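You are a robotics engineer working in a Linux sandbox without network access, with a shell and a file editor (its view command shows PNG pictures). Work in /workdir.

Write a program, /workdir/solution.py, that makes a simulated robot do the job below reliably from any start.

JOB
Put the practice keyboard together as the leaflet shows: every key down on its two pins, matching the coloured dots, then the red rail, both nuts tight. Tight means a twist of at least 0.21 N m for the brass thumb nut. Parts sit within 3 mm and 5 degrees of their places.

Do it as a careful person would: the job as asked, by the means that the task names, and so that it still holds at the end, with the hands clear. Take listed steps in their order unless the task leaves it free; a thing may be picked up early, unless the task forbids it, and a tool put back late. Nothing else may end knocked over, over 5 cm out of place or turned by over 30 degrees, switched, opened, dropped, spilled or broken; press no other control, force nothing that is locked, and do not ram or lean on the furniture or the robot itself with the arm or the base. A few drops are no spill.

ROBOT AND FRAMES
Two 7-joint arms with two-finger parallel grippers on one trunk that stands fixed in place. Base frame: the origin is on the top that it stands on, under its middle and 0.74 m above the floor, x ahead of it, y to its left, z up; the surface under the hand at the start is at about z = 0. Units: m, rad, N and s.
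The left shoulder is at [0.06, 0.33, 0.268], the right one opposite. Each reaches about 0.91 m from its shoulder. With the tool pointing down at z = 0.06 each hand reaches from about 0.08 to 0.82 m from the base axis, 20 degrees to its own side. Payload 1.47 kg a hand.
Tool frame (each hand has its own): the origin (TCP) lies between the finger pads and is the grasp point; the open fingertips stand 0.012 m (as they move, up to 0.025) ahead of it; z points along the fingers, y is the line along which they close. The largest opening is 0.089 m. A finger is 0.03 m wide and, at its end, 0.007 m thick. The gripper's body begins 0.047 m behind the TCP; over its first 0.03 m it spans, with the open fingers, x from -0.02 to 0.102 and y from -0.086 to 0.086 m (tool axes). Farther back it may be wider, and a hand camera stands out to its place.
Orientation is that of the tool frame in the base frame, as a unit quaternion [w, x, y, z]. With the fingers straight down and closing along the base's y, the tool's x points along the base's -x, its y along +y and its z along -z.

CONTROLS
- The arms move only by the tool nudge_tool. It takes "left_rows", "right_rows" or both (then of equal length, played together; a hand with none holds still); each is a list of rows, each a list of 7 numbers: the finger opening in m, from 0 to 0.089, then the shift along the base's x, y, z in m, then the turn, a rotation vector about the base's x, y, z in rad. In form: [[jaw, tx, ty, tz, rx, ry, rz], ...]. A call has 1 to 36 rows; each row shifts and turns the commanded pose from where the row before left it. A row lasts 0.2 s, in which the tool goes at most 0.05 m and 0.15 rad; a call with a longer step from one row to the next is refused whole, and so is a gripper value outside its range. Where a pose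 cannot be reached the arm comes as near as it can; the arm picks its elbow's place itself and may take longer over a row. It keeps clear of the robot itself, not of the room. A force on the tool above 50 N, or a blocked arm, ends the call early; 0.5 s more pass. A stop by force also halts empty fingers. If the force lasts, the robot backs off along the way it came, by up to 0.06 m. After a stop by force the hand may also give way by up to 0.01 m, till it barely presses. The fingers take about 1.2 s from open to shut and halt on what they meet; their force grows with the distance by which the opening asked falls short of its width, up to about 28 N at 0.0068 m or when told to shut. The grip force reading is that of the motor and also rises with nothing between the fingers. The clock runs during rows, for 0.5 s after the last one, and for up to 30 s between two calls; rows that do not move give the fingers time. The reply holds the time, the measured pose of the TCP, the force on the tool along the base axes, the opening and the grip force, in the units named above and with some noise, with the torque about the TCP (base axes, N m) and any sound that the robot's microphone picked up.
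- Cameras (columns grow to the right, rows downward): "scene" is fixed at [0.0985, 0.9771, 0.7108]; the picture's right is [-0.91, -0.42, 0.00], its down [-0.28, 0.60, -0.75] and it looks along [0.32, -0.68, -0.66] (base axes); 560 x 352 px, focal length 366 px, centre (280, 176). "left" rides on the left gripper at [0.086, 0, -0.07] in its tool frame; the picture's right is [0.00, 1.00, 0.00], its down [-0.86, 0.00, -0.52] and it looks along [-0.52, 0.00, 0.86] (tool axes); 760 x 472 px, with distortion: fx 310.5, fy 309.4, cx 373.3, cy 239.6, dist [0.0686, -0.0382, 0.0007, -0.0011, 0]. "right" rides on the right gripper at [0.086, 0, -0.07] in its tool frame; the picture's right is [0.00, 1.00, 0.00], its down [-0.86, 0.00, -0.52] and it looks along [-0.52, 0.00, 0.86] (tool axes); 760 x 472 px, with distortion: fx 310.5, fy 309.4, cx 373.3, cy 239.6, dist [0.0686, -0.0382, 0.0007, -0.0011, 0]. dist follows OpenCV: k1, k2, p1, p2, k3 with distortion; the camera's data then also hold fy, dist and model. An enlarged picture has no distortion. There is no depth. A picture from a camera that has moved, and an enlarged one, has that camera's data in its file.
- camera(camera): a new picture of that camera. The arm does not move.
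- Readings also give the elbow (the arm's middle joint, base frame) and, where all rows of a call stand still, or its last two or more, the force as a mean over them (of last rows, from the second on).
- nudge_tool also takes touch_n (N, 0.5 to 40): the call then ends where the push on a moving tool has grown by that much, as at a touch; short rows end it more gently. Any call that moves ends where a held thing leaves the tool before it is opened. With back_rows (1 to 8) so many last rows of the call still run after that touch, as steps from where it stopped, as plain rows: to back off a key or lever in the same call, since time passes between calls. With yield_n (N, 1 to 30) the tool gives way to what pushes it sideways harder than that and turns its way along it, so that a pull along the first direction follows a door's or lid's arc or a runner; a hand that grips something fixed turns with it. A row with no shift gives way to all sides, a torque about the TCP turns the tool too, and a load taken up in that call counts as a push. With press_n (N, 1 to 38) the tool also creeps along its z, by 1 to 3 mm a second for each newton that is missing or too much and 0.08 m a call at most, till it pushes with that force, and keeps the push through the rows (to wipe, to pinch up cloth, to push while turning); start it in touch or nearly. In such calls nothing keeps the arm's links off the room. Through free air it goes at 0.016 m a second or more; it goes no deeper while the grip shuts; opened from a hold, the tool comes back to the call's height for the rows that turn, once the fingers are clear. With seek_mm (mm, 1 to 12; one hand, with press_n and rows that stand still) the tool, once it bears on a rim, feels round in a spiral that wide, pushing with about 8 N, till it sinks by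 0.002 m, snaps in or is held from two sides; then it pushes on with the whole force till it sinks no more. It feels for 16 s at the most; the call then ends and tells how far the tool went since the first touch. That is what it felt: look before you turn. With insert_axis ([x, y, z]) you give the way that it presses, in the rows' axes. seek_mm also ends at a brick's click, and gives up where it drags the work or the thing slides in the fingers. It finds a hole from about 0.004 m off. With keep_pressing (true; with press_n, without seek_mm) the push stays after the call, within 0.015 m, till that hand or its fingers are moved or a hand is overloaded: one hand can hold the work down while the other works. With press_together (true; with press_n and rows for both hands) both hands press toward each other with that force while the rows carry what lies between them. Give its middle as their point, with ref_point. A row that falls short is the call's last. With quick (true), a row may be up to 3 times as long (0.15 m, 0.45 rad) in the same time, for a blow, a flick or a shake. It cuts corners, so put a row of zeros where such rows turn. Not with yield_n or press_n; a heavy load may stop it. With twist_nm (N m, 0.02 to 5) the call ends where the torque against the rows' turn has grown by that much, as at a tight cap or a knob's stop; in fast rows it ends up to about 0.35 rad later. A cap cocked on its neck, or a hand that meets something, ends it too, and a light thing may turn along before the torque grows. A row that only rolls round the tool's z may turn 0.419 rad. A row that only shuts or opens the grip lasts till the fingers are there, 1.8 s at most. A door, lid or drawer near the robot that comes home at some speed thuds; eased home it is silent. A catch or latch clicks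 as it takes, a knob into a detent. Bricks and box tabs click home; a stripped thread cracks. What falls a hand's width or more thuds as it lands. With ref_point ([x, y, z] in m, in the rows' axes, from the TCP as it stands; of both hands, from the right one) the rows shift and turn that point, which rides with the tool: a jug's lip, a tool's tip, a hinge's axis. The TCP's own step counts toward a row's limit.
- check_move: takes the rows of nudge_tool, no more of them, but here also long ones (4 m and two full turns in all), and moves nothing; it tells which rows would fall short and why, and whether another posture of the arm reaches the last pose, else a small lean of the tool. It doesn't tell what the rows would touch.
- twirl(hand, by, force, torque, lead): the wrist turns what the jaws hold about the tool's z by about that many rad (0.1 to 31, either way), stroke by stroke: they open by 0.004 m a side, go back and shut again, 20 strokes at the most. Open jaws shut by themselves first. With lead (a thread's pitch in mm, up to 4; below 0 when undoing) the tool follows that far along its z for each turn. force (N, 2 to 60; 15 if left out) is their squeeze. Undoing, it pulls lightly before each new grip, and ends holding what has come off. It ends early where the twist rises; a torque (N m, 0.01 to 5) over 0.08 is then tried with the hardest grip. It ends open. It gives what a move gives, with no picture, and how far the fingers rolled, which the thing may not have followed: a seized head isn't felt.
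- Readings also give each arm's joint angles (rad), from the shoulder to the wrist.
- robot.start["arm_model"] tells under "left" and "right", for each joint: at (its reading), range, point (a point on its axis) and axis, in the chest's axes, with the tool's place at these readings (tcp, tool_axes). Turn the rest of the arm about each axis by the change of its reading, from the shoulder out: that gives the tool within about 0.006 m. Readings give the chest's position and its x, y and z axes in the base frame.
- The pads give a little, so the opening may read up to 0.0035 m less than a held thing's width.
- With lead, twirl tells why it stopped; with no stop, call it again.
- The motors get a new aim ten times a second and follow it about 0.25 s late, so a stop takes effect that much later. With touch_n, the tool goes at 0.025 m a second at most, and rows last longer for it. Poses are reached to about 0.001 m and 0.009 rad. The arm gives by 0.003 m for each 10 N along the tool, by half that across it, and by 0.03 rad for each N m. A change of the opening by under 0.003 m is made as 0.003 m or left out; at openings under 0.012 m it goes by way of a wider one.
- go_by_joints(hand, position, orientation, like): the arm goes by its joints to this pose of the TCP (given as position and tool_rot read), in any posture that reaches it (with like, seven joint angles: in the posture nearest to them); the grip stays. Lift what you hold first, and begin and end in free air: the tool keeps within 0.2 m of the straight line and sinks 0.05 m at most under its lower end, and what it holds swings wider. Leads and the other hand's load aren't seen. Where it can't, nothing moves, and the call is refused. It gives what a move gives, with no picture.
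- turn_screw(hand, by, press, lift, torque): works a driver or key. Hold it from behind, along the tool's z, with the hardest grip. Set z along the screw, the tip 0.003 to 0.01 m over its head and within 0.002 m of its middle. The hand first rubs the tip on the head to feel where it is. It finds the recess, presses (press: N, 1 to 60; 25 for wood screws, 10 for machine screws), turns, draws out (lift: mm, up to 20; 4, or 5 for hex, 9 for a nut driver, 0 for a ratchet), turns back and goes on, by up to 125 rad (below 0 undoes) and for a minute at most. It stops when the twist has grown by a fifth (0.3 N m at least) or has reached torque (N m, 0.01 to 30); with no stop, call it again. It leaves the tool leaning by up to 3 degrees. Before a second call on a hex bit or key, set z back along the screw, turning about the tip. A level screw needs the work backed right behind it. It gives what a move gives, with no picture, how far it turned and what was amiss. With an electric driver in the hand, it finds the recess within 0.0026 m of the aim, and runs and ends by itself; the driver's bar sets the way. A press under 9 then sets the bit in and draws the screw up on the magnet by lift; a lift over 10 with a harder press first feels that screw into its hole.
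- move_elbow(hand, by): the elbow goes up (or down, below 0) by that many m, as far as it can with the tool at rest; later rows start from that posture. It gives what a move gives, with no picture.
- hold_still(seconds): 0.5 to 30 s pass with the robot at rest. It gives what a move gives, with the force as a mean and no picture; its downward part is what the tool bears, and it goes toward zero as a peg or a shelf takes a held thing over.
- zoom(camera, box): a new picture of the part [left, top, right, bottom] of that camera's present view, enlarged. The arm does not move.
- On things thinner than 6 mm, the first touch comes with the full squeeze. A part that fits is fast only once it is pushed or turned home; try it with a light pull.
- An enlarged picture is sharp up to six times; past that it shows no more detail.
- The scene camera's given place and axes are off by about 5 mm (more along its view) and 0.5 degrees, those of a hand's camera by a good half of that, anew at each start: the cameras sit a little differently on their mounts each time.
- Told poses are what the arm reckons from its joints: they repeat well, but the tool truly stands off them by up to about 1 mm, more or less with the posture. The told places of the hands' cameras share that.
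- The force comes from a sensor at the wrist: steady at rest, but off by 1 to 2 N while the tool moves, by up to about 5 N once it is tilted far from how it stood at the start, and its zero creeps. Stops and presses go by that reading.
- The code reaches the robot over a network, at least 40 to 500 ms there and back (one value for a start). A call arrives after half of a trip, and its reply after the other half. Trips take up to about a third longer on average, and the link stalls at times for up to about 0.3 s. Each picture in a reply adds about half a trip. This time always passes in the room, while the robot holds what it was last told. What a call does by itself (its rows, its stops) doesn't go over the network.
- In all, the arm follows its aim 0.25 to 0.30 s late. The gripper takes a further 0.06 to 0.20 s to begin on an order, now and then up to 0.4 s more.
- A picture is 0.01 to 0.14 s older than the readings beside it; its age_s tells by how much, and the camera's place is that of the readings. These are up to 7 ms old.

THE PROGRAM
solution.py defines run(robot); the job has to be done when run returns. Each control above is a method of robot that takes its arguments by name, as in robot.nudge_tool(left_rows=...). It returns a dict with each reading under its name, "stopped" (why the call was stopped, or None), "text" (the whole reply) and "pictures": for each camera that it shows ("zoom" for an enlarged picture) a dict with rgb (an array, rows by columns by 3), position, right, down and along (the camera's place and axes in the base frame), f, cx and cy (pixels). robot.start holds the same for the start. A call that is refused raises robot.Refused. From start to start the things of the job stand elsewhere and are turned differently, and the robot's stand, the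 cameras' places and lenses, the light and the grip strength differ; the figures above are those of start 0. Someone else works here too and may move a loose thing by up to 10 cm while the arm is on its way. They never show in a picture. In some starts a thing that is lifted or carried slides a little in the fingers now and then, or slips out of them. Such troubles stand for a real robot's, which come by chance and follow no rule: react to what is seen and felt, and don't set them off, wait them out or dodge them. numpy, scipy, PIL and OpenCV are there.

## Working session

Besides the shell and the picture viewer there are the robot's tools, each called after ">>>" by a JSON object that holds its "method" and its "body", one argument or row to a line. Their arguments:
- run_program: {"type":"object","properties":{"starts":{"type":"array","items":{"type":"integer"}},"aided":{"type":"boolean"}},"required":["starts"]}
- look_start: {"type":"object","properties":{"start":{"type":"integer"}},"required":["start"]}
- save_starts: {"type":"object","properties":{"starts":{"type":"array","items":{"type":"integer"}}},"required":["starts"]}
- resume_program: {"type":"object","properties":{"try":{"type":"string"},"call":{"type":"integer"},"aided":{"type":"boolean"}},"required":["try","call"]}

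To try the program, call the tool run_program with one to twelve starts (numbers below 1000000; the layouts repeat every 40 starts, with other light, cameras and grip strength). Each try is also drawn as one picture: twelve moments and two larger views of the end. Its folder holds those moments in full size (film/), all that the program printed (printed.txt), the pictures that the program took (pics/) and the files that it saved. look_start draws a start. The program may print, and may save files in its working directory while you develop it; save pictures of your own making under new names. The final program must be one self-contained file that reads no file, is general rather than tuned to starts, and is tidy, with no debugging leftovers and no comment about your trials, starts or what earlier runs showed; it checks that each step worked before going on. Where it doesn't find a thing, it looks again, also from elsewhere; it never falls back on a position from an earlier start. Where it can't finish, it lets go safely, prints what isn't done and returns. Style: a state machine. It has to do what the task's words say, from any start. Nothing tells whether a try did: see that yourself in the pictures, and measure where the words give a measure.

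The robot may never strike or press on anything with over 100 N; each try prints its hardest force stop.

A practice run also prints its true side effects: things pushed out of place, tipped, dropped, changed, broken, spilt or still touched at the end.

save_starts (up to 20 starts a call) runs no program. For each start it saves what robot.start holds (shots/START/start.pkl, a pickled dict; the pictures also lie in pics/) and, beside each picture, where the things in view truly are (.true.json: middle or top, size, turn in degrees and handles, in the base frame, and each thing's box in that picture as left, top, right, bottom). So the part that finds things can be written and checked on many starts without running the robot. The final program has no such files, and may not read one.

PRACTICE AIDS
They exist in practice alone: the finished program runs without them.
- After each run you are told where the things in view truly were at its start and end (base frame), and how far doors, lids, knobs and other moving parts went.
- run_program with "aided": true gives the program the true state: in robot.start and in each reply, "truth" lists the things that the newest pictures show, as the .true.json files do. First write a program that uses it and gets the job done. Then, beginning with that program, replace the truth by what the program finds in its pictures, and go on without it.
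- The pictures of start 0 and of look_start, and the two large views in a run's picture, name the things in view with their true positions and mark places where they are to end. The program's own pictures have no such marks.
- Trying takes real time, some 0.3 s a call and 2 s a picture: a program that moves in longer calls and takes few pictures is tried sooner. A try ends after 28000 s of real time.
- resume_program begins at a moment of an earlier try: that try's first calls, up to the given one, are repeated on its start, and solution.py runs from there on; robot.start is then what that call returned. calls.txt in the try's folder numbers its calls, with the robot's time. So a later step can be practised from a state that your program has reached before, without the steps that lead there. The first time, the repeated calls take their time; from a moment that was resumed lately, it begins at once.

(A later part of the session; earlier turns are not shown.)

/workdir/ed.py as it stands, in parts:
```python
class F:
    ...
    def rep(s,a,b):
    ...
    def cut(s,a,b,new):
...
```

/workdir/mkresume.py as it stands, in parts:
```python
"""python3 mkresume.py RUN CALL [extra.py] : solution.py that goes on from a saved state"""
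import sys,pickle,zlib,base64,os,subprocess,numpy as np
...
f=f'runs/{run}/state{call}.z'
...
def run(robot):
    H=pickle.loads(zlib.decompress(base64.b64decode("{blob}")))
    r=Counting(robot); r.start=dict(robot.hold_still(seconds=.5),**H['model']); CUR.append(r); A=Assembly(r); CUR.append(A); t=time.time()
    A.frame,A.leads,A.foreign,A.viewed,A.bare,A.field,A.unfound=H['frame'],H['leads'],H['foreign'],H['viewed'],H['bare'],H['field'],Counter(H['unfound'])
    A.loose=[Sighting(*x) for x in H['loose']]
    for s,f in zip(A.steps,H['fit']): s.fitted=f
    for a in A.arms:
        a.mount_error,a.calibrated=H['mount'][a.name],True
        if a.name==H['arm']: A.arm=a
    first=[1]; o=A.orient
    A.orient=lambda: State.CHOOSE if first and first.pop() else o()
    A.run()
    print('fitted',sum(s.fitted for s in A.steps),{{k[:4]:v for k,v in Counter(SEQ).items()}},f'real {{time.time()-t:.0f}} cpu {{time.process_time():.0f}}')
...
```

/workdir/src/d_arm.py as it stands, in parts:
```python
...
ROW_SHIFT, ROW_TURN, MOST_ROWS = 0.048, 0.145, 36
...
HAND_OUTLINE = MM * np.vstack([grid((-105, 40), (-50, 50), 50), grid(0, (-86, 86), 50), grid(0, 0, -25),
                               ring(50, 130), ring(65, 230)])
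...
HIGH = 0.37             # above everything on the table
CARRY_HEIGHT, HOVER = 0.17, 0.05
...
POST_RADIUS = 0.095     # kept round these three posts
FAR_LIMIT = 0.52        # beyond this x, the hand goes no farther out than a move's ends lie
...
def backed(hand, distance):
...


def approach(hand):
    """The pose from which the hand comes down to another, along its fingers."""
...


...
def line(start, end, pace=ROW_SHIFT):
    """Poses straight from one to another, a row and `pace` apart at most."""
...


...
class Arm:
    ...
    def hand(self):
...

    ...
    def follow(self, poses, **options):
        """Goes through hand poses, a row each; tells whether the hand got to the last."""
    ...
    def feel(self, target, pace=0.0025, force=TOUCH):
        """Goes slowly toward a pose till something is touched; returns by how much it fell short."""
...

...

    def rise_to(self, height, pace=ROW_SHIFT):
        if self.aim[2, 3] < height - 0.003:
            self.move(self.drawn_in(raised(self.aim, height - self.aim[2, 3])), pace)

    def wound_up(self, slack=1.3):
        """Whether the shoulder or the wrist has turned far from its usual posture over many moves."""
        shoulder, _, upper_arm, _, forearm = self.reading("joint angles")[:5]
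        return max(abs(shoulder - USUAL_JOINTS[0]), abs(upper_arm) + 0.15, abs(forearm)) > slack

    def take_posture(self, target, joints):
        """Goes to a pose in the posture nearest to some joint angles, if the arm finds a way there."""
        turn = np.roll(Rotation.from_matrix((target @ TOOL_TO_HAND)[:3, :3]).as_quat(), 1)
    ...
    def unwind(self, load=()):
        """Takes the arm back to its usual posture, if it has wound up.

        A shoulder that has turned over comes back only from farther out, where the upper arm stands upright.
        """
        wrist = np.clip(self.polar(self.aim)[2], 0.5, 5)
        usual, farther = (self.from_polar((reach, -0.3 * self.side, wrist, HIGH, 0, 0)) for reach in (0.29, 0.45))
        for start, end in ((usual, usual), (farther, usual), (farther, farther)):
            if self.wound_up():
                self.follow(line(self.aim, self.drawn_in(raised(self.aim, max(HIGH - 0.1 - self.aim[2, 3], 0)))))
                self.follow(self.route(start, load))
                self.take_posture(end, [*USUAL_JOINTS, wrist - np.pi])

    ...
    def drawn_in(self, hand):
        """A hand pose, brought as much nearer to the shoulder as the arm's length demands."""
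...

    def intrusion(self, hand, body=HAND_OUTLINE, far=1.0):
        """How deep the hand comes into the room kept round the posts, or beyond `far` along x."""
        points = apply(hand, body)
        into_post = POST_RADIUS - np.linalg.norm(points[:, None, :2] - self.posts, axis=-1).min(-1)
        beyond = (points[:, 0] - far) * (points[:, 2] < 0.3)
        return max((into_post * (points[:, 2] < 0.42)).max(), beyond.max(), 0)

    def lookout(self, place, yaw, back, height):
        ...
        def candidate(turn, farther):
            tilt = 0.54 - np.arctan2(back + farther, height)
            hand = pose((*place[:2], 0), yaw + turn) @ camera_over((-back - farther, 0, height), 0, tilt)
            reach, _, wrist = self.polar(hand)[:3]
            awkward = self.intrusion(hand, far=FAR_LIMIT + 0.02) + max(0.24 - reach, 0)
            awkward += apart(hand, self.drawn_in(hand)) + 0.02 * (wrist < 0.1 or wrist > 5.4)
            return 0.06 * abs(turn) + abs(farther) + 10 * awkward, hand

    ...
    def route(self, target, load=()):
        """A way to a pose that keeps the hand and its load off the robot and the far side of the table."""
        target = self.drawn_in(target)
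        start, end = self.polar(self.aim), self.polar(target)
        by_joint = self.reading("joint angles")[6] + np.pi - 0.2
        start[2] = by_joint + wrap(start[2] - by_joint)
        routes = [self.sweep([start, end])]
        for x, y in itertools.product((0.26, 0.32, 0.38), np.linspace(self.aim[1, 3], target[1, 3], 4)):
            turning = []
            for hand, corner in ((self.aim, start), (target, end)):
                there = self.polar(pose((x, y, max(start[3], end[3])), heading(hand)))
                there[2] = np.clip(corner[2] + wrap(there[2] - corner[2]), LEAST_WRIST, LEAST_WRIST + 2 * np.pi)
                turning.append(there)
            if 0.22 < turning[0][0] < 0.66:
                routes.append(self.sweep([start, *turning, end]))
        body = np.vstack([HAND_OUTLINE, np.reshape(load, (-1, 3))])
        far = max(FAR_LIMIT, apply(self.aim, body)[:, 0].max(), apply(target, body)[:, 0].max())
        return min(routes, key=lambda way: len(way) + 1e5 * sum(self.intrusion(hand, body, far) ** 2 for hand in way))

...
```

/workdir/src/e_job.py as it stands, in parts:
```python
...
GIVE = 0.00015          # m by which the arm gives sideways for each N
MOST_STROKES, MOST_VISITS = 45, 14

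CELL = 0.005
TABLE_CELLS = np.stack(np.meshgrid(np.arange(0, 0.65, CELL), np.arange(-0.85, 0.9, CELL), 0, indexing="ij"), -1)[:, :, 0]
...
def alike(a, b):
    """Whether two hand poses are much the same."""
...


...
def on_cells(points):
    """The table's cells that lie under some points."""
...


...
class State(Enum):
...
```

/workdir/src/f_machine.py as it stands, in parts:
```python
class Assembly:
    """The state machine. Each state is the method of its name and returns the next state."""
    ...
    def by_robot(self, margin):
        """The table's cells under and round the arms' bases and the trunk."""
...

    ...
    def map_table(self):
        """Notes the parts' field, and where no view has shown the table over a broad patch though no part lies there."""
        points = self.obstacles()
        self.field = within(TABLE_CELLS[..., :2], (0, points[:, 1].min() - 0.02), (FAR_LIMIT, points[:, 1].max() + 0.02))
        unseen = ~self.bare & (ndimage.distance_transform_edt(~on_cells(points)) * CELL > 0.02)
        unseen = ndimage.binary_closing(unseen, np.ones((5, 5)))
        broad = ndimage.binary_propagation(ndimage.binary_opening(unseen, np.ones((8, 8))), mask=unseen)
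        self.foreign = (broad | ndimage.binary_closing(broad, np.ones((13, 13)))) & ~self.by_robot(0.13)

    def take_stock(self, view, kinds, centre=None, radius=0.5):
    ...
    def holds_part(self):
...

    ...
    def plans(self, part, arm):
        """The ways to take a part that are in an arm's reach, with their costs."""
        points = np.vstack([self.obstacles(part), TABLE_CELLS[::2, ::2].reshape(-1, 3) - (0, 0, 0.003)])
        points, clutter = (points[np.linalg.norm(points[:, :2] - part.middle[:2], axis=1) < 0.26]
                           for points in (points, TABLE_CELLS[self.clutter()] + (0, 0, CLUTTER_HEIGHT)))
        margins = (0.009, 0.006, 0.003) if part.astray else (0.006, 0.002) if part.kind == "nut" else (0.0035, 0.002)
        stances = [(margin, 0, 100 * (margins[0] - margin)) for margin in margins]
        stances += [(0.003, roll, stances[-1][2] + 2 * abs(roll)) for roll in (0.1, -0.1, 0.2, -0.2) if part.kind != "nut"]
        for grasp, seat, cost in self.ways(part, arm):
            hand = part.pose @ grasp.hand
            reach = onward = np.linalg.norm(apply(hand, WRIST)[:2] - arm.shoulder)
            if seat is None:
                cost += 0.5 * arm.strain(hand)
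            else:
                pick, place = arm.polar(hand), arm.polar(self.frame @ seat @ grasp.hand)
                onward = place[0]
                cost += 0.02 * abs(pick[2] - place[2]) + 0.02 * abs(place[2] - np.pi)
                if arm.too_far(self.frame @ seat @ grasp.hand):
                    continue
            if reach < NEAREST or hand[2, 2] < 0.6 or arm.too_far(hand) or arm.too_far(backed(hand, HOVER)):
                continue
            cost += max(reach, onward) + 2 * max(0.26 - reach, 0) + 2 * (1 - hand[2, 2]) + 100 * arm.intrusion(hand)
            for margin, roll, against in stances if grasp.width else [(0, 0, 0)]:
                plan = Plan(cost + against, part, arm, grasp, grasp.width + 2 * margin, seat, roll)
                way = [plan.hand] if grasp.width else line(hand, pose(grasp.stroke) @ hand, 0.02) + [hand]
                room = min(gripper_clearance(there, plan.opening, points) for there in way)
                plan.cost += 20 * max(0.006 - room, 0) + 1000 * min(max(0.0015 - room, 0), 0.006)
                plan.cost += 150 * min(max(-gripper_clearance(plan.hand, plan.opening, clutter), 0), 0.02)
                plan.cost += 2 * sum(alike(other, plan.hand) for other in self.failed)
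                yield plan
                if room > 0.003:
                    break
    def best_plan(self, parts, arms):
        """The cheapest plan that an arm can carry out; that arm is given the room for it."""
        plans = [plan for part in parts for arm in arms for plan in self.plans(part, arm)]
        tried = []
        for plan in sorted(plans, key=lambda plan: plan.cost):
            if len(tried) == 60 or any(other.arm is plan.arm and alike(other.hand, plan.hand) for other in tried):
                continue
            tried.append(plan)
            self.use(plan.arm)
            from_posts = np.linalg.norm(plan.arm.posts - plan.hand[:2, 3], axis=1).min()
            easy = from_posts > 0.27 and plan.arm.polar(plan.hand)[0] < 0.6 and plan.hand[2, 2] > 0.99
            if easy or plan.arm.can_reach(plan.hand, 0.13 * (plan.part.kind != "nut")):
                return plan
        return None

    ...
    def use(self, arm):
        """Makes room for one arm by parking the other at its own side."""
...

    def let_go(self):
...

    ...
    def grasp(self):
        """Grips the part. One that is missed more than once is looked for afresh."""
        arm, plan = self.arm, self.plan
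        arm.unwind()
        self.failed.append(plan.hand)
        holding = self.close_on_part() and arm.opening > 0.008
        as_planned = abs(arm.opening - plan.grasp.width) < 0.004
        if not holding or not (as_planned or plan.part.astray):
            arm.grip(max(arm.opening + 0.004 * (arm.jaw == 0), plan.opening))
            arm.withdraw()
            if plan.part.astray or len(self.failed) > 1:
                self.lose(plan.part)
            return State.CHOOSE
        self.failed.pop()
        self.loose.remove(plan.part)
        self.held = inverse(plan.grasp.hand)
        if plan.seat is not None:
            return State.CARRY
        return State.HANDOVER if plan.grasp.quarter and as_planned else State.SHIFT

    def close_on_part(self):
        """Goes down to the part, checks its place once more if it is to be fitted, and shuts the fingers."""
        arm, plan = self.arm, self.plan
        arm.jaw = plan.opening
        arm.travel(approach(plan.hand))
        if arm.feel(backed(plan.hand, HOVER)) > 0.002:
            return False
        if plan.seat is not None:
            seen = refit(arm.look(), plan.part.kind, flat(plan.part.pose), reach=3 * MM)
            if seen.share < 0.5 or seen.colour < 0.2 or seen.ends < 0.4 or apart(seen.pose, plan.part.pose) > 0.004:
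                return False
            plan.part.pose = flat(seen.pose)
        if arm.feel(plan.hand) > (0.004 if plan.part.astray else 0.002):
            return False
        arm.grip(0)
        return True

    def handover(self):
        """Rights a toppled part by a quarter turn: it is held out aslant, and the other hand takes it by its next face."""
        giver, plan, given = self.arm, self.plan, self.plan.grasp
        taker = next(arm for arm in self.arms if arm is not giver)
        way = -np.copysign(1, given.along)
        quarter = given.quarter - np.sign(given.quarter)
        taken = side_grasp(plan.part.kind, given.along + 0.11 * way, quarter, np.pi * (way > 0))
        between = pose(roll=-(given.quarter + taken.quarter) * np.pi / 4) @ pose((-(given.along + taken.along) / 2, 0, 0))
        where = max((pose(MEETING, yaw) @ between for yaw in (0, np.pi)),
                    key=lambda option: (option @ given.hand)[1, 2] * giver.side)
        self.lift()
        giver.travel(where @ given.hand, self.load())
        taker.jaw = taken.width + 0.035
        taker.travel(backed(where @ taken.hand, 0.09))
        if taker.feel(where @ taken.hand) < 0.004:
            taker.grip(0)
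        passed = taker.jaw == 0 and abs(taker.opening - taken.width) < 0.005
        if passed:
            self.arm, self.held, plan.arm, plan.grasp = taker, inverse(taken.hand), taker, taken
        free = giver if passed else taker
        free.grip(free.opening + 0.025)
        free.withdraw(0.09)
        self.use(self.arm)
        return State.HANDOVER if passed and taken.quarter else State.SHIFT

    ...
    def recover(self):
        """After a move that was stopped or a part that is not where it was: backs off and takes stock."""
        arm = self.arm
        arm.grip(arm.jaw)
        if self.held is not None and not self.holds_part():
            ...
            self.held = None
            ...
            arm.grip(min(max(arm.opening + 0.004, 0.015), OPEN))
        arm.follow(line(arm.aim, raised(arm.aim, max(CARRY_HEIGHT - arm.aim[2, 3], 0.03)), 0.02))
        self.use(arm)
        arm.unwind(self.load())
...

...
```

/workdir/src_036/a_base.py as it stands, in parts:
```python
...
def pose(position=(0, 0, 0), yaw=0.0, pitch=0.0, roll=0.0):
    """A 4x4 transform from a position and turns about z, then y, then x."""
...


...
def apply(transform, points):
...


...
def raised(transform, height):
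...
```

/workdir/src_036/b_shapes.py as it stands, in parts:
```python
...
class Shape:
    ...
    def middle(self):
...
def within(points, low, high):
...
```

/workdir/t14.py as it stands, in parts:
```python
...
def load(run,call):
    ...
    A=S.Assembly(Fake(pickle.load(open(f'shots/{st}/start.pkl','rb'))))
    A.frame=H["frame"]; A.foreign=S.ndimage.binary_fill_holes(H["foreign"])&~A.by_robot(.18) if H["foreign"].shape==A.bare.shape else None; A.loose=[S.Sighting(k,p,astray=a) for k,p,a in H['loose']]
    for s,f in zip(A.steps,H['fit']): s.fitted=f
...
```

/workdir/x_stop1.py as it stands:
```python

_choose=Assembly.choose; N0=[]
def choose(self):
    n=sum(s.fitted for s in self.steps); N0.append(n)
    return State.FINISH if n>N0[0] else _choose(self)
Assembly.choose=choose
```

View /workdir/v/a.png

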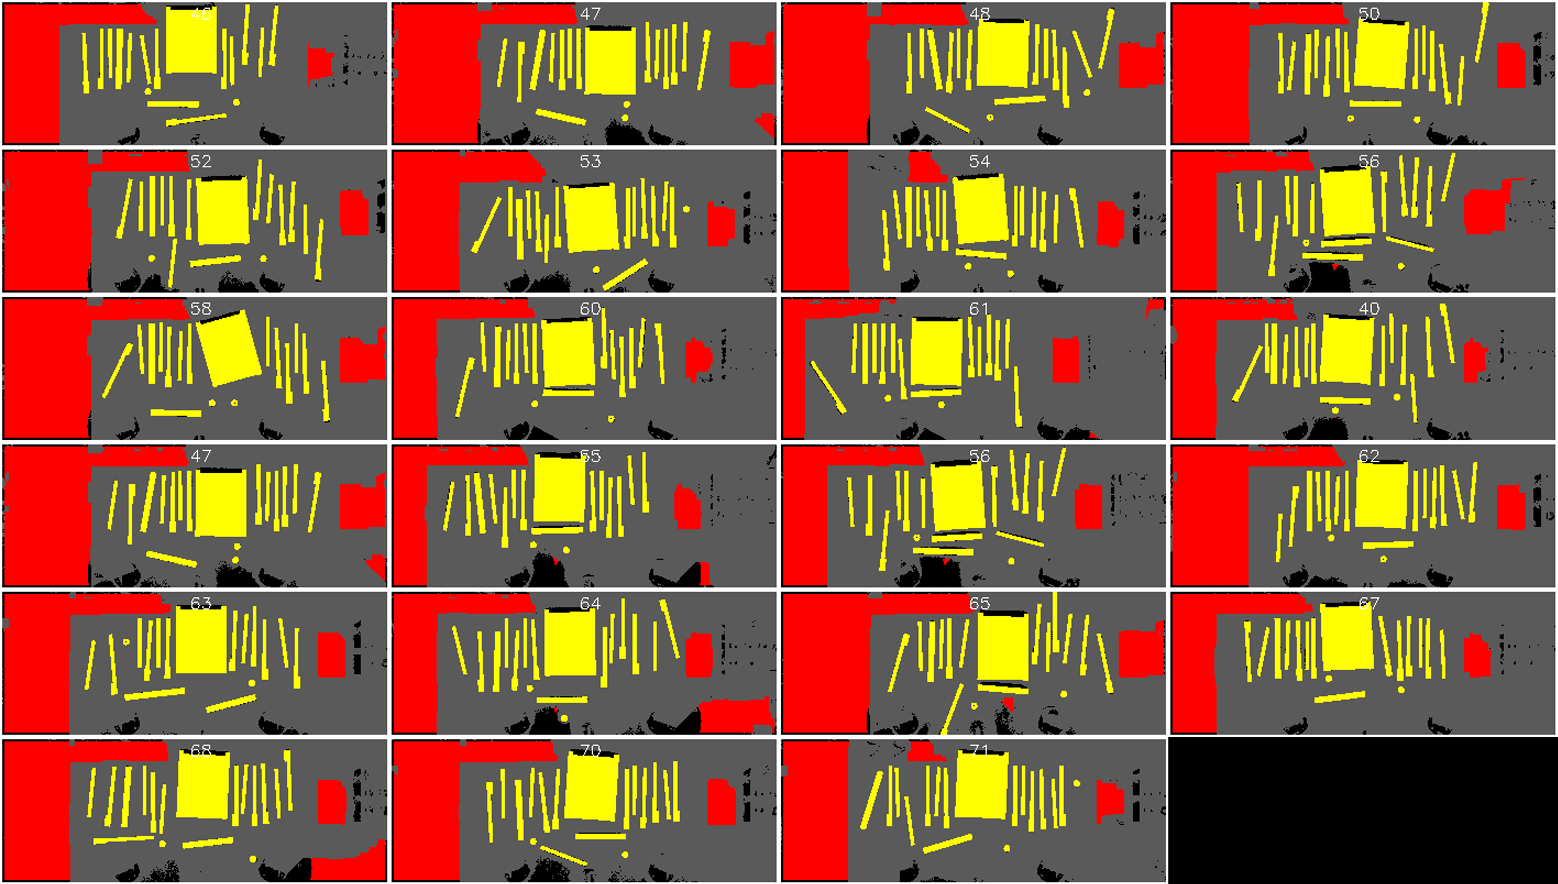

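```bash
cd /workdir; ls runs/040_start64; sed -n '470,480p' runs/040_start64/calls.txt | cut -c1-400; head -c 1500 runs/040_start64/calls.txt
```

```text
calls.txt
film
film.png
log.txt
pics
printed.txt
solution.py
state0.z
state19.z
state23.z
state27.z
state31.z
state35.z
state39.z
state43.z
state47.z
state51.z
state55.z
state59.z
state63.z
state67.z
state71.z
state75.z
470 1000.8 s camera
471 1002.0 s check_move
472 1002.2 s check_move
473 1002.4 s check_move
474 1006.0 s nudge_tool
475 1012.8 s nudge_tool
476 1016.3 s nudge_tool
477 1017.5 s nudge_tool
478 1019.0 s nudge_tool
479 1020.4 s nudge_tool
480 1021.6 s nudge_tool
1 1.3 s nudge_tool
2 2.4 s nudge_tool
3 6.0 s nudge_tool
4 7.7 s nudge_tool
5 8.0 s camera
6 10.3 s nudge_tool
7 10.6 s camera
8 12.9 s nudge_tool
9 13.1 s camera
10 15.4 s nudge_tool
11 15.6 s camera
12 18.1 s nudge_tool
13 18.3 s camera
14 21.5 s nudge_tool
15 21.7 s camera
16 23.7 s nudge_tool
17 23.9 s camera
18 26.8 s nudge_tool
19 27.0 s camera
20 29.2 s nudge_tool
21 30.7 s nudge_tool
22 35.0 s nudge_tool
23 41.6 s nudge_tool
24 41.8 s camera
25 44.2 s nudge_tool
26 44.4 s camera
27 46.7 s nudge_tool
28 47.0 s camera
29 49.5 s nudge_tool
30 49.8 s camera
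31 52.7 s nudge_tool
32 53.0 s camera
33 55.0 s nudge_tool
34 55.2 s camera
35 58.1 s nudge_tool
36 58.4 s camera
37 60.9 s nudge_tool
38 65.5 s nudge_tool
39 65.7 s camera
40 70.7 s nudge_tool
41 70.9 s camera
42 74.8 s nudge_tool
43 75.0 s camera
44 80.1 s nudge_tool
45 80.4 s camera
46 84.9 s nudge_tool
47 85.1 s camera
48 88.5 s nudge_tool
49 92.2 s nudge_tool
50 92.5 s camera
51 96.5 s nudge_tool
52 96.8 s camera
53 101.6 s nudge_tool
54 101.8 s camera
55 106.4 s nudge_tool
56 106.6 s camera
57 110.7 s nudge_tool
58 110.9 s camera
59 114.7 s nudge_tool
60 117.4 s nudge_tool
61 119.3 s go_by_joints
62 122.4 s nudge_tool
63 126.0 s nudge_tool
64 126.2 s camera
65 128.9 s nudge_tool
66 133.9 s nudge_tool
67 134.1 s camera
68 137.9 s nudge_tool
69 139.4 s nudge_tool
70 141.0 s nudge_tool
71 143.9 s nudge_tool
72 144.2 s camera
73 146.3 s nudge_tool
74 146.6 s camera
75 149.2 s nudge_tool
76 149.4 s camera
77 150.9 s n
```

```bash
cd /workdir; python3 - <<'E'
from ed import F
with F('src/d_arm.py') as f:
    f.cut('''    def rise_to(self''','''    def wound_up''','''    def rise_to(self, height, pace=ROW_SHIFT):
        """Goes straight up, or aslant and out from among the posts if the robot itself is in the way."""
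        for ahead in (0, max(0.25 - self.aim[0, 3], 0)):
            above = self.drawn_in(pose((ahead, 0, height - self.aim[2, 3])) @ self.aim)
            if self.aim[2, 3] > height - 0.003 or self.follow(line(self.aim, above, pace)):
                return
            if "out of reach" not in self.reply["text"]:
                break
        raise Halted

''')
    f.rep('''                self.follow(line(self.aim, self.drawn_in(raised(self.aim, max(HIGH - 0.1 - self.aim[2, 3], 0)))))
''','''                with suppress(Halted):
                    self.rise_to(HIGH - 0.1)
''')
with F('src/f_machine.py') as f:
    f.rep('''        self.foreign = (broad | ndimage.binary_closing(broad, np.ones((13, 13)))) & ~self.by_robot(0.13)
''','''        shaded = self.by_robot(0.13) | within(TABLE_CELLS[..., :2], (0, -0.35), (0.25, 0.35))
        self.foreign = (broad | ndimage.binary_closing(broad, np.ones((13, 13)))) & ~shaded
''')
    f.rep('''            cost += max(reach, onward) + 2 * max(0.26 - reach, 0) + 2 * (1 - hand[2, 2]) + 100 * arm.intrusion(hand)
''','''            cost += max(reach, onward) + 2 * max(0.26 - reach, 0) + 2 * (1 - hand[2, 2])
            cost += 100 * max(arm.intrusion(hand), arm.intrusion(approach(hand)))
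''')
    f.rep('''        if arm.feel(backed(plan.hand, HOVER)) > 0.002:''','''        if arm.feel(backed(plan.hand, HOVER)) > NEAR_ENOUGH:''')
    f.rep('''        if arm.feel(plan.hand) > (0.004 if plan.part.astray else 0.002):''','''        if arm.feel(plan.hand) > NEAR_ENOUGH:''')
    f.rep('''        if taker.feel(where @ taken.hand) < 0.004:''','''        if taker.feel(where @ taken.hand) < NEAR_ENOUGH:''')
    f.rep('''        arm.follow(line(arm.aim, raised(arm.aim, max(CARRY_HEIGHT - arm.aim[2, 3], 0.03)), 0.02))
''','''        with suppress(Halted):
            arm.rise_to(np.clip(arm.aim[2, 3] + 0.03, CARRY_HEIGHT, HIGH), 0.02)
''')
    f.rep('''        self.failed.pop()
        sure =''','''        self.failed.pop()
        if not self.holds_part():
            return State.RECOVER
        sure =''')
    f.cut('''        tried = []
''','''            tried.append(plan)''','''        tried = []
        for plan in sorted(plans, key=lambda plan: plan.cost):
            if len(tried) == MOST_PLANS:
                break
            if any(other.arm is plan.arm and alike(other.hand, plan.hand) for other in tried):
                continue
''')
with F('src/e_job.py') as f:
    f.rep('''MOST_STROKES, MOST_VISITS = 45, 14
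''','''NEAR_ENOUGH = 0.004     # the fingers may stop this short of a grasp
MOST_STROKES, MOST_VISITS, MOST_PLANS = 45, 14, 60
''')
with F('t14.py') as f:
    f.rep("~A.by_robot(.18)","~A.by_robot(.13)")
with F('mkresume.py') as f:
    f.rep("    A.loose=[Sighting","    A.foreign=A.foreign&~within(TABLE_CELLS[..., :2], (0, -0.35), (0.25, 0.35))\n    A.loose=[Sighting")
E
python3 mkresume.py 036_start64 458
```

```text
(no output)
```

>>> {"method": "resume_program", "body": {
  "try": "036_start64",
  "call": 458,
  "aided": true
}}

```text
start 64: the program ran to its end; ended at 1334 s after 136 calls; force stops 0; side effects: none; picture: runs/041_start64/film.png
truly, at the start (base frame, m): key frame middle [0.419, 0.086, 0.042], turned -89.0 degrees; white c key middle [0.409, -0.212, 0.011], turned -90.0 degrees; white d key middle [0.339, 0.33, 0.011], turned -93.0 degrees; white e key middle [0.348, -0.068, 0.011], turned -90.0 degrees; white f key middle [0.478, -0.366, 0.011], turned 104.0 degrees; white g key middle [0.386, 0.244, 0.011], turned -87.0 degrees; white a key middle [0.482, -0.154, 0.011], turned -90.0 degrees; white b key middle [0.332, 0.495, 0.011], turned -87.0 degrees; white top c key middle [0.331, 0.416, 0.011], turned -92.0 degrees; black key middle [0.416, 0.287, 0.017], turned -90.0 degrees; black key middle [0.416, 0.373, 0.017], turned -90.0 degrees; black key middle [0.383, 0.587, 0.017], turned 104.0 degrees; black key middle [0.435, -0.103, 0.017], turned 88.0 degrees; black key middle [0.402, -0.301, 0.017], turned -90.0 degrees; key stop rail middle [0.156, 0.119, 0.007], turned 91.0 degrees; brass thumb nut middle [0.21, 0.267, 0.008], turned 101.0 degrees
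truly, at the end (base frame, m): key frame middle [0.419, 0.086, 0.042], turned -89.0 degrees; white c key middle [0.422, 0.169, 0.042], turned -89.0 degrees; white d key middle [0.424, 0.145, 0.042], turned -89.0 degrees; white e key middle [0.424, 0.121, 0.042], turned -89.0 degrees; white f key middle [0.424, 0.098, 0.042], turned -89.0 degrees; white g key middle [0.423, 0.074, 0.042], turned -89.0 degrees; white a key middle [0.425, 0.051, 0.042], turned -89.0 degrees; white b key middle [0.425, 0.027, 0.042], turned -89.0 degrees; white top c key middle [0.425, 0.004, 0.042], turned -89.0 degrees; black key middle [0.448, 0.159, 0.048], turned -89.0 degrees; black key middle [0.449, 0.132, 0.048], turned -89.0 degrees; black key middle [0.449, 0.09, 0.048], turned -89.0 degrees; black key middle [0.451, 0.036, 0.048], turned -89.0 degrees; black key middle [0.45, 0.063, 0.048], turned -89.0 degrees; key stop rail middle [0.499, 0.087, 0.064], turned 91.0 degrees; brass thumb nut middle [0.497, 0.191, 0.079], turned 153.0 degrees
fitted 16 {'choo': 5, 'loca': 4, 'gras': 3, 'shif': 1, 'carr': 1, 'lowe': 1, 'tigh': 1, 'rele': 1, 'insp': 1, 'fini': 1} real 846 cpu 20
```

```bash
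cd /workdir; cut -c1-230 runs/041_start64/log.txt | grep -v '^    p' | head -40; python3 mkresume.py 036_start68 790
```

```text
choose call 0 t 0 white key C right elbow z 0.5591 [ 0.2  0.   0.6  2.3  0.5  0.6 -1.1]
      ~ joints [ 0.4 -0.9 -0.8  2.  -0.6  1.8 -2.2]
locate call 5 t 993.4 thumb nut 2 left elbow z 0.5408 [-0.2 -0.5 -0.6  2.  -0.3  1.6 -2.5]
grasp call 8 t 998.3 thumb nut 2 left elbow z 0.442 [ 0.1 -1.1  0.8  2.7  0.7  1.5  0.3]
    F [0.  0.4 0.3] [-0.13 -0.02  0.04] w 0.0267 held [0.0 0.0 0.0 | 0 0 0]  SHIFT
shift call 12 t 1013.4 thumb nut 2 left elbow z 0.555 [ 1.5 -0.4 -0.2  3.2  0.4  0.4  1.3]
    F [-0.1  0.3 -0.1] [-0.02 -0.02 -0.01] w 0.0333 held   CHOOSE
choose call 19 t 1031.4 thumb nut 2 left elbow z 0.5428 [ 1.4  0.2 -0.2  2.3 -0.4  0.5 -1.6]
      ~ joints [ 0.4 -0.9 -0.8  2.  -0.6  1.8 -2.2]
locate call 24 t 1046.2 thumb nut 2 right elbow z 0.485 [ 0.4 -0.9 -0.8  2.  -0.6  1.8 -2.2]
grasp call 26 t 1050.1 thumb nut 2 right elbow z 0.539 [ 1.  -0.6 -0.3  2.8  0.2  0.7 -1. ]
    F [0.9 0.  0. ] [ 0.01  0.11 -0.01] w 0.0387 held   CHOOSE
choose call 31 t 1062.8 thumb nut 2 right elbow z 0.562 [ 1.  -0.3 -0.1  2.7 -0.1  0.8 -1.1]
locate call 32 t 1064.2 thumb nut 2 right elbow z 0.5561 [ 1.  -0.4 -0.1  2.6 -0.1  0.9 -1.1]
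choose call 34 t 1070.5 thumb nut 2 right elbow z 0.5379 [ 0.9 -0.6 -0.2  2.8  0.1  0.7 -0.9]
locate call 36 t 1072.1 thumb nut 2 right elbow z 0.537 [ 0.9 -0.6 -0.2  2.8  0.1  0.7 -0.9]
grasp call 39 t 1076.5 thumb nut 2 right elbow z 0.4969 [ 1.1 -0.9 -0.2  3.   0.1  0.9 -1.1]
    F [0.7 0.1 0.1] [0.01 0.06 0.  ] w 0.028 held [0.0 0.0 0.0 | 0 0 0]  CARRY
carry call 44 t 1091.0 thumb nut 2 right elbow z 0.565 [ 1.  -0.2  0.   3.   0.   0.4 -0.9]
    F [ 0.6  0.1 -0.6] [0.01 0.1  0.  ] w 0.028 held [-0.2 -0.1 -0.3 | 0 10 -0]  LOWER
lower call 47 t 1094.5 thumb nut 2 right elbow z 0.5651 [ 1.  -0.2 -0.4  2.5  0.4  0.6 -1.2]
    F [ 0.1 -0.4  2.1] [-0.12  0.15  0.01] w 0.028 held [0.0 -0.2 -0.6 | 0 13 -0] short 0.9 TIGHTEN
tighten call 51 t 1100.2 thumb nut 2 right elbow z 0.5191 [ 1.   0.4 -0.4  1.9  0.2  0.9 -1.1]
      ! 123 nudge_tool stopped in row 7 (right hand): the torque grew by the amount asked [] [ 0.5  -0.02  0.1 ]
      ! 127 nudge_tool stopped in row 2 (right hand): the torque grew by the amount asked [] [ 0.5  -0.02  0.1 ]
    F [1.6 0.1 0. ] [ 0.15  0.18 -0.18] w 0.0265 held   RELEASE
release call 127 t 1317.4 thumb nut 2 right elbow z 0.5201 [ 0.6  0.4  0.   1.9 -0.   0.8 -3. ]
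inspect call 129 t 1320.3 thumb nut 2 right elbow z 0.5289 [ 0.6  0.3  0.   1.9 -0.   0.9 -3. ]
    off [0.66 0.13] -1.0 -0.1 CHOOSE
choose call 131 t 1324.3 thumb nut 2 right elbow z 0.5661 [ 0.7 -0.1  0.   2.5  0.5  0.6 -1.3]
finish call 131 t 1324.3 thumb nut 2 right elbow z 0.5661 [ 0.7 -0.1  0.   2.5  0.5  0.6 -1.3]
      ~ joints [ 0.4 -0.9 -0.8  2.  -0.6  1.8 -2.2]
```

>>> {"method": "resume_program", "body": {
  "try": "036_start68",
  "call": 790,
  "aided": true
}}

```text
start 68: the program ran to its end; ended at 3010 s after 1835 calls; force stops 0; side effects: none; picture: runs/042_start68/film.png
truly, at the start (base frame, m): key frame middle [0.44, -0.016, 0.042], turned -92.0 degrees; white c key middle [0.4, -0.298, 0.011], turned -88.0 degrees; white d key middle [0.36, 0.211, 0.011], turned -90.0 degrees; white e key middle [0.39, -0.164, 0.011], turned -90.0 degrees; white f key middle [0.461, -0.403, 0.011], turned 92.0 degrees; white g key middle [0.191, 0.347, 0.011], turned -177.0 degrees; white a key middle [0.39, -0.25, 0.011], turned -90.0 degrees; white b key middle [0.387, 0.404, 0.011], turned -96.0 degrees; white top c key middle [0.385, 0.333, 0.011], turned -94.0 degrees; black key middle [0.33, 0.168, 0.017], turned 86.0 degrees; black key middle [0.416, 0.25, 0.017], turned -91.0 degrees; black key middle [0.405, 0.491, 0.017], turned -96.0 degrees; black key middle [0.42, -0.205, 0.017], turned -95.0 degrees; black key middle [0.401, -0.356, 0.017], turned -86.0 degrees; key stop rail middle [0.176, -0.04, 0.007], turned -84.0 degrees; brass thumb nut middle [0.172, 0.17, 0.008], turned 58.0 degrees
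truly, at the end (base frame, m): 
Not done: thumb nut 2
fitted 15 {'choo': 28, 'gras': 6, 'hunt': 7, 'surv': 14, 'loca': 2, 'reco': 2, 'fini': 1} real 2915 cpu 240
```

```bash
cd /workdir; cut -c1-200 runs/042_start68/log.txt | grep -v '^    p.* \(search\|fit\)' | head -70
```

```text
choose call 0 t 0 white key C left elbow z 0.5639 [ 0.  -0.2  0.5  2.5  0.7  0.8 -1.5]
      ~ joints [ 0.4 -0.9 -0.8  2.  -0.6  1.8 -2.2]
      ~ check right hand would fall short: row 15, 16, 17 (row 15: the arm would meet the robot's body; short by 0.006 m and 0.0 rad; no clear posture reaches the last pose from here)
      ~ check right hand would fall short: row 10, 11, 12 (row 10: joint 1 at its end (1 is at the shoulder); short by 0.093 m and 0.0 rad; no clear posture reaches the last pose from 
    plan nut left cost 8.80 open 0.0454 w 0.0274 along 0.000 roll 0 q 0 left 96  [100. 253.  29.] [-68.  45.  -0.] SHIFT
grasp call 7 t 1577.9 thumb nut 2 left elbow z 0.486 [ 0.4 -0.9 -0.8  2.  -0.6  1.8 -2.2]
      ! 10 nudge_tool  ["left hand out of reach, approached as far as the arm can: row 8 (row 8: the arm would meet the robot's body; short by 0.005 m and 0.0 rad)"] [0.11 0.24 0.04]
      ~ miss left [0.4 0.6 20.3 | -3 -0 6] [ 1.5 -0.2  0. ]
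    F [ 1.2  0.  -0.3] [0.01 0.1  0.13] w 0.0455 held   CHOOSE
choose call 12 t 1595.3 thumb nut 2 left elbow z 0.559 [ 2.2 -0.2 -1.1  2.8 -0.2  1.3 -3. ]
hunt call 13 t 1596.8 thumb nut 2 left elbow z 0.5292 [ 2.  -0.6 -0.8  2.7 -0.2  1.7 -2.8]
      ~ joints [ 0.6 -0.6 -0.2  2.2 -0.1  1.6 -2.5]
      ~ joints [ 0.4 -0.9 -0.8  2.  -0.6  1.8 -2.2]
      ! 19 nudge_tool stopped in row 28 (left hand): the arm was blocked (arm near the other arm) [] [0.12 0.16 0.3 ]
      ! 21 nudge_tool  ['right hand out of reach, approached as far as the arm can: row 1 (row 1: the arm would meet the other arm; short by 0.005 m and 0.0 rad)'] [0.1  0.18 0.29]
      ~ miss right [146.6 -84.7 -4.5 | 12 11 145] [0.7 0.  0.9]
    p6 anyhow nut [ 96. 262.  10.] az -86 tilt 165 0.87 200
      ! 32 nudge_tool  ['right hand out of reach, approached as far as the arm can: row 2 (row 2: the arm would meet the other arm; short by 0.011 m and 0.0 rad)'] [0.15 0.2  0.18]
      ~ miss right [36.0 -77.2 -3.7 | -5 34 4] [ 1.  -0.2  1.2]
      ! 34 nudge_tool  ['right hand out of reach, approached as far as the arm can: row 1 (row 1: the arm would meet the other arm; short by 0.034 m and 0.14 rad)'] [0.15 0.2  0.18]
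      ~ miss right [136.4 -87.5 -46.2 | 83 175 643] [ 0.9 -0.3  1.2]
    p10 anyhow nut [ 96. 262.   9.] az -90 tilt 169 0.82 372
    missing {} astray ['nut']
choose call 35 t 1643.6 thumb nut 2 right elbow z 0.535 [ 0.7  0.3  0.8  1.9 -0.3  1.  -2.8]
      ~ check right hand would fall short: row 17, 18 (row 17: the arm would meet the robot's body; short by 0.043 m and 0.0 rad; no clear posture reaches the last pose from here)
    plan nut right cost 8.48 open 0.0454 w 0.0274 along 0.000 roll 0 q 0 left 96  [ 97. 258.  30.] [113. -30.   0.] SHIFT
grasp call 37 t 1643.6 thumb nut 2 right elbow z 0.535 [ 0.7  0.3  0.8  1.9 -0.3  1.  -2.8]
      ! 40 nudge_tool  ["right hand out of reach, approached as far as the arm can: row 4 (row 4: the arm would meet the robot's body; short by 0.004 m and 0.0 rad)"] [0.1  0.24 0.06]
      ~ miss right [0.6 -0.3 35.0 | -3 -2 -3] [ 1.7 -0.4  0.9]
    F [ 1.1 -0.1  0.8] [-0.02  0.13  0.07] w 0.0452 held   CHOOSE
choose call 42 t 1667.3 thumb nut 2 right elbow z 0.4298 [ 0.2  0.9  1.3  2.2 -1.3  0.5 -2.9]
hunt call 43 t 1668.7 thumb nut 2 right elbow z 0.4489 [ 0.   0.9  1.5  2.2 -1.1  0.6 -3. ]
      ! 44 nudge_tool stopped in row 4 (left hand): the arm was blocked (arm near the other arm) ['right hand out of reach, approached as far as the arm can: row 3 (row 3: the arm would meet the other
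      ! 45 nudge_tool  ['right hand out of reach, approached as far as the arm can: row 3 (row 3: joint 7 at its end (1 is at the shoulder); short by 0.016 m and 0.0 rad)'] [0.2  0.22 0.25]
      ~ miss right [5.8 45.3 -25.1 | 5 -1 -3] [ 1.1 -0.3  0.3]
      ~ joints [ 0.7 -0.6 -0.2  2.2 -0.1  1.6 -2.5]
      ! 48 nudge_tool  ['right hand out of reach, approached as far as the arm can: row 21 (row 21: the arm would meet the other arm; short by 0.043 m and 0.0 rad)'] [0.08 0.18 0.31]
      ~ miss right [109.9 -70.3 16.3 | -1 25 -3] [ 0.6 -0.1  1.4]
      ! 50 nudge_tool  ['right hand out of reach, approached as far as the arm can: row 1 (row 1: the arm would meet the other arm; short by 0.04 m and 0.105 rad)'] [0.08 0.18 0.31]
      ~ miss right [142.0 -84.5 14.0 | 26 24 398] [ 0.8 -0.2  1.2]
    p14 anyhow nut [ 97. 261.   9.] az -129 tilt 169 0.84 197
      ! 60 nudge_tool  ['right hand out of reach, approached as far as the arm can: row 35 (row 35: the arm would meet the other arm; short by 0.042 m and 0.035 rad)'] [0.16 0.2  0.19]
      ~ miss right [149.4 -84.9 -33.5 | 2 144 -2] [ 0.8 -0.2  1.2]
      ! 62 nudge_tool  ['right hand out of reach, approached as far as the arm can: row 1 (row 1: the arm would meet the other arm; short by 0.046 m and 0.052 rad)'] [0.16 0.2  0.19]
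      ~ miss right [159.5 -81.8 -35.9 | 21 146 117] [ 0.7 -0.3  1.1]
    p18 anyhow nut [ 97. 261.  10.] az 172 tilt 168 0.81 374
    missing {} astray ['nut']
choose call 63 t 1713.3 thumb nut 2 right elbow z 0.5389 [ 0.9  0.3  0.5  1.9 -0.2  1.  -2.2]
      ~ check right hand would fall short: row 15, 16 (row 15: the arm would meet the robot's body; short by 0.041 m and 0.0 rad; no clear posture reaches the last pose from here)
      ~ check right hand would fall short: row 6, 7, 8, 9 (row 6: the arm would meet the other arm; short by 0.011 m and 0.017 rad; no clear posture reaches the last pose from here; it
      ~ check right hand would fall short: row 14, 15, 16 (row 14: the arm would meet the robot's body; short by 0.033 m and 0.0 rad; no clear posture reaches the last pose from here)
      ~ check right hand would fall short: row 7, 8 (row 7: the arm would meet the robot's body; short by 0.031 m and 0.0 rad; no clear posture reaches the last pose from here)
      ~ check right hand would fall short: row 13, 14, 15 (row 13: the arm would meet the robot's body; short by 0.025 m and 0.0 rad; no clear posture reaches the last pose from here)
      ~ joints [ 0.4 -0.9 -0.8  2.  -0.6  1.8 -2.2]
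      ~ check left hand would fall short: row 8, 9 (row 8: the arm would meet the robot's body; short by 0.035 m and 0.0 rad; no clear posture reaches the last pose from here)
      ~ check right hand would fall short: row 11, 12 (row 11: the arm would meet the robot's body; short by 0.021 m and 0.0 rad; no clear posture reaches the last pose from here; it d
      ~ check right hand would fall short: row 10, 11, 12 (row 10: joint 1 at its end (1 is at the shoulder); short by 0.093 m and 0.0 rad; another posture of the arm reaches the last 
      ~ check right hand would fall short: row 10, 11, 12, 13 (row 10: joint 1 at its end (1 is at the shoulder); short by 0.139 m and 0.297 rad; no clear posture reaches the last pose
      ~ check left hand would fall short: row 8, 9 (row 8: the arm would meet the robot's body; short by 0.02 m and 0.0 rad; no clear posture reaches the last pose from here)
      ~ check right hand would fall short: row 13, 14, 15, 16 (row 13: the arm would meet the other arm; short by 0.121 m and 0.052 rad; no clear posture reaches the last pose from her
      ~ check right hand would fall short: row 9, 10, 11 (row 9: the arm would meet the other arm; short by 0.074 m and 0.0 rad; no clear posture reaches the last pose from here; it do
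    plan nut right cost 10.98 open 0.0454 w 0.0274 along 0.000 roll 0 q 0 left 111  [100. 253.  29.] [-67.  45.   0.] SHIFT
grasp call 80 t 1736.3 thumb nut 2 right elbow z 0.485 [ 0.4 -0.9 -0.8  2.  -0.6  1.8 -2.2]
      ! 83 nudge_tool  ["right hand out of reach, approached as far as the arm can: row 8 (row 8: the arm would meet the robot's body; short by 0.005 m and 0.0 rad)"] [0.1  0.24 0.04]
      ~ miss right [0.1 0.4 17.9 | -2 -3 2] [ 1.2 -0.2  0.5]
    F [1.3 0.  0.2] [0.01 0.14 0.12] w 0.0452 held   CHOOSE
choose call 85 t 1755.4 thumb nut 2 right elbow z 0.5261 [ 1.4  0.3  0.   2.2  1.9  0.4 -2.3]
hunt call 86 t 1756.9 thumb nut 2 right elbow z 0.5542 [ 1.4  0.1  0.   2.3  1.4  0.4 -1.8]
      ! 87 nudge_tool stopped in row 4 (left hand): the arm was blocked (arm near the other arm) [] [0.12 0.22 0.24]
      ~ miss right [1.7 1.3 -5.7 | -4 -9 -9] [ 0.6 -0.2  1.2]
```

```bash
cd /workdir; python3 - <<'E'
from ed import F
with F('src/d_arm.py') as f:
    f.cut('''    def intrusion(self''','''        beyond =''','''    def intrusion(self, hand, body=HAND_OUTLINE, far=1.0, berth=0.0):
        """How deep the hand comes beyond `far` along x, or into the room kept round the posts and the other arm."""
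        points, radii = apply(hand, body), POST_RADIUS + berth * (self.posts[:, 1] * self.side < -0.1)
        into_post = (radii - np.linalg.norm(points[:, None, :2] - self.posts, axis=-1)).max(-1)
''')
    f.rep('self.intrusion(hand, far=FAR_LIMIT + 0.02)','self.intrusion(hand, far=FAR_LIMIT + 0.02, berth=0.045)')
    f.rep('''        return min(routes, key=lambda way: len(way) + 1e5 * sum(self.intrusion(hand, body, far) ** 2 for hand in way))''',
          '''        return min(routes, key=lambda way: len(way) + 1e5 * sum(self.intrusion(at, body, far, 0.02) ** 2 for at in way))''')
with F('src/f_machine.py') as f:
    f.rep('''        stances = [(margin, 0,''','''        if part.kind == "nut" and (self.by_robot(0.03) & on_cells(part.middle[None])).any():
            margins = (0.03,)       # wide open, the fingers pass on either side of the post
        stances = [(margin, 0,''')
    f.rep('''            self.use(plan.arm)
            from_posts''','''            self.use(plan.arm)
            plan.arm.jaw = plan.opening
            from_posts''')
E
cat > x_stop2.py <<'E'

_choose=Assembly.choose
def choose(self):
    return State.FINISH if SEQ.count('grasp')>=3 and 'shift' not in SEQ or SEQ.count('survey')>1 else _choose(self)
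Assembly.choose=choose
_t=Assembly.tighten
Assembly.tighten=lambda self: (self.let_go(),State.FINISH)[1]
E
python3 mkresume.py 036_start68 790 x_stop2.py
```

```text
(no output)
```

>>> {"method": "resume_program", "body": {
  "try": "036_start68",
  "call": 790,
  "aided": true
}}

```text
start 68: the program ran to its end; ended at 1688 s after 51 calls; force stops 0; side effects: none; picture: runs/043_start68/film.png
truly, at the start (base frame, m): key frame middle [0.44, -0.016, 0.042], turned -92.0 degrees; white c key middle [0.4, -0.298, 0.011], turned -88.0 degrees; white d key middle [0.36, 0.211, 0.011], turned -90.0 degrees; white e key middle [0.39, -0.164, 0.011], turned -90.0 degrees; white f key middle [0.461, -0.403, 0.011], turned 92.0 degrees; white g key middle [0.191, 0.347, 0.011], turned -177.0 degrees; white a key middle [0.39, -0.25, 0.011], turned -90.0 degrees; white b key middle [0.387, 0.404, 0.011], turned -96.0 degrees; white top c key middle [0.385, 0.333, 0.011], turned -94.0 degrees; black key middle [0.33, 0.168, 0.017], turned 86.0 degrees; black key middle [0.416, 0.25, 0.017], turned -91.0 degrees; black key middle [0.405, 0.491, 0.017], turned -96.0 degrees; black key middle [0.42, -0.205, 0.017], turned -95.0 degrees; black key middle [0.401, -0.356, 0.017], turned -86.0 degrees; key stop rail middle [0.176, -0.04, 0.007], turned -84.0 degrees; brass thumb nut middle [0.172, 0.17, 0.008], turned 58.0 degrees
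truly, at the end (base frame, m): key frame middle [0.44, -0.016, 0.042], turned -92.0 degrees; white c key middle [0.449, 0.066, 0.042], turned -93.0 degrees; white d key middle [0.448, 0.043, 0.042], turned -92.0 degrees; white e key middle [0.447, 0.019, 0.042], turned -92.0 degrees; white f key middle [0.446, -0.005, 0.042], turned -92.0 degrees; white g key middle [0.446, -0.028, 0.042], turned -92.0 degrees; white a key middle [0.444, -0.052, 0.042], turned -92.0 degrees; white b key middle [0.443, -0.075, 0.042], turned -92.0 degrees; white top c key middle [0.442, -0.098, 0.042], turned -92.0 degrees; black key middle [0.469, -0.068, 0.048], turned -92.0 degrees; black key middle [0.474, 0.056, 0.048], turned -92.0 degrees; black key middle [0.472, 0.027, 0.048], turned -92.0 degrees; black key middle [0.471, -0.014, 0.048], turned -92.0 degrees; black key middle [0.47, -0.041, 0.048], turned -92.0 degrees; key stop rail middle [0.52, -0.019, 0.064], turned -92.0 degrees; brass thumb nut middle [0.515, -0.123, 0.085], turned -161.0 degrees
Not done: thumb nut 2
fitted 15 {'choo': 3, 'gras': 2, 'shif': 1, 'hunt': 1, 'loca': 1, 'carr': 1, 'lowe': 1, 'fini': 1} real 165 cpu 13
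```

```bash
cd /workdir; cut -c1-200 runs/043_start68/log.txt | grep -v '^    p.* \(search\|fit\)' | head -70
```

```text
choose call 0 t 0 white key C left elbow z 0.564 [ 0.  -0.2  0.5  2.5  0.7  0.8 -1.5]
      ~ joints [ 0.4 -0.9 -0.8  2.  -0.6  1.8 -2.2]
      ~ check right hand would fall short: row 15, 16, 17 (row 15: the arm would meet the robot's body; short by 0.008 m and 0.0 rad; no clear posture reaches the last pose from here)
      ~ check right hand would fall short: row 10, 11, 12 (row 10: joint 1 at its end (1 is at the shoulder); short by 0.093 m and 0.0 rad; no clear posture reaches the last pose from 
    plan nut left cost 8.81 open 0.0874 w 0.0274 along 0.000 roll 0 q 0 left 96  [100. 253.  29.] [-68.  45.  -0.] SHIFT
grasp call 7 t 1578.0 thumb nut 2 left elbow z 0.4849 [ 0.4 -0.9 -0.8  2.  -0.6  1.8 -2.2]
    F [ 1.2 -0.3  0.3] [0.03 0.1  0.15] w 0.0267 held [0.0 0.0 0.0 | 0 0 0]  SHIFT
shift call 11 t 1596.1 thumb nut 2 left elbow z 0.562 [ 2.2 -0.1 -1.1  2.9 -0.2  1.1 -3. ]
      ! 15 nudge_tool stopped in row 28 (left hand): the force on the tool changed by as much as was asked [] [ 0.39 -0.19  0.03]
    F [ 1.1 -0.2  0.2] [0.01 0.11 0.07] w 0.0328 held   CHOOSE
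choose call 17 t 1611.7 thumb nut 2 left elbow z 0.3869 [ 1.9  1.1 -1.   1.5  0.4  1.  -1.7]
hunt call 18 t 1613.2 thumb nut 2 left elbow z 0.424 [ 1.9  0.9 -1.1  1.4  0.3  1.2 -1.7]
      ~ joints [ 0.4 -0.6 -0.1  2.2 -0.1  1.6 -1.5]
      ~ joints [ 0.4 -0.9 -0.8  2.  -0.6  1.8 -2.2]
    p6 anyhow nut [ 388. -198.    9.] az 90 tilt 23 0.93 215
      ? truth nut [0.388, -0.197, 0.008] -167.0 0
    missing {} astray []
choose call 31 t 1639.5 thumb nut 2 right elbow z 0.5481 [-0.3 -0.5  0.6  2.3  0.1  1.3  1.9]
    plan nut right cost 0.53 open 0.0394 w 0.0274 along 0.000 roll 0 q 0 left 0  [ 389. -197.   30.] [-90.   0.  -0.] 
locate call 31 t 1639.5 thumb nut 2 right elbow z 0.5481 [-0.3 -0.5  0.6  2.3  0.1  1.3  1.9]
    p7 detect nut [388.2 -196.3 0.0 | -0 -0 -0] 0.98 44 0.75
    plan nut right cost 0.53 open 0.0394 w 0.0274 along 0.000 roll 0 q 0 left 0  [ 388. -196.   30.] [-90.  -0.   0.] 
grasp call 33 t 1654.4 thumb nut 2 right elbow z 0.5609 [ 0.8 -0.3 -0.6  2.5  0.2  1.  -1.9]
    F [ 0.7 -0.1  1.3] [0.04 0.14 0.01] w 0.0267 held [0.0 0.0 0.0 | 0 0 0]  CARRY
carry call 38 t 1669.7 thumb nut 2 right elbow z 0.558 [ 0.7  0.1 -0.3  2.7  0.   0.4 -1.2]
    F [ 0.9 -0.4  0.3] [0.03 0.13 0.05] w 0.0267 held [-0.3 0.3 -0.4 | 0 6 -0]  LOWER
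lower call 41 t 1672.7 thumb nut 2 right elbow z 0.561 [ 0.9 -0.3 -0.5  2.6  0.4  0.7 -1.4]
    F [-0.4 -0.8  4. ] [-0.02  0.1   0.04] w 0.0267 held [-0.3 0.5 -0.6 | -0 -11 -0] short 1.4 TIGHTEN
finish call 46 t 1679.5 thumb nut 2 right elbow z 0.536 [ 0.8  0.3 -0.4  2.1  0.2  0.8 -1.3]
      ~ joints [ 0.4 -0.9 -0.8  2.  -0.6  1.8 -2.2]
```

```bash
cd /workdir
python3 dev.py x_log.py; rm -rf src_044; cp -r src src_044
```

```text
(no output)
```

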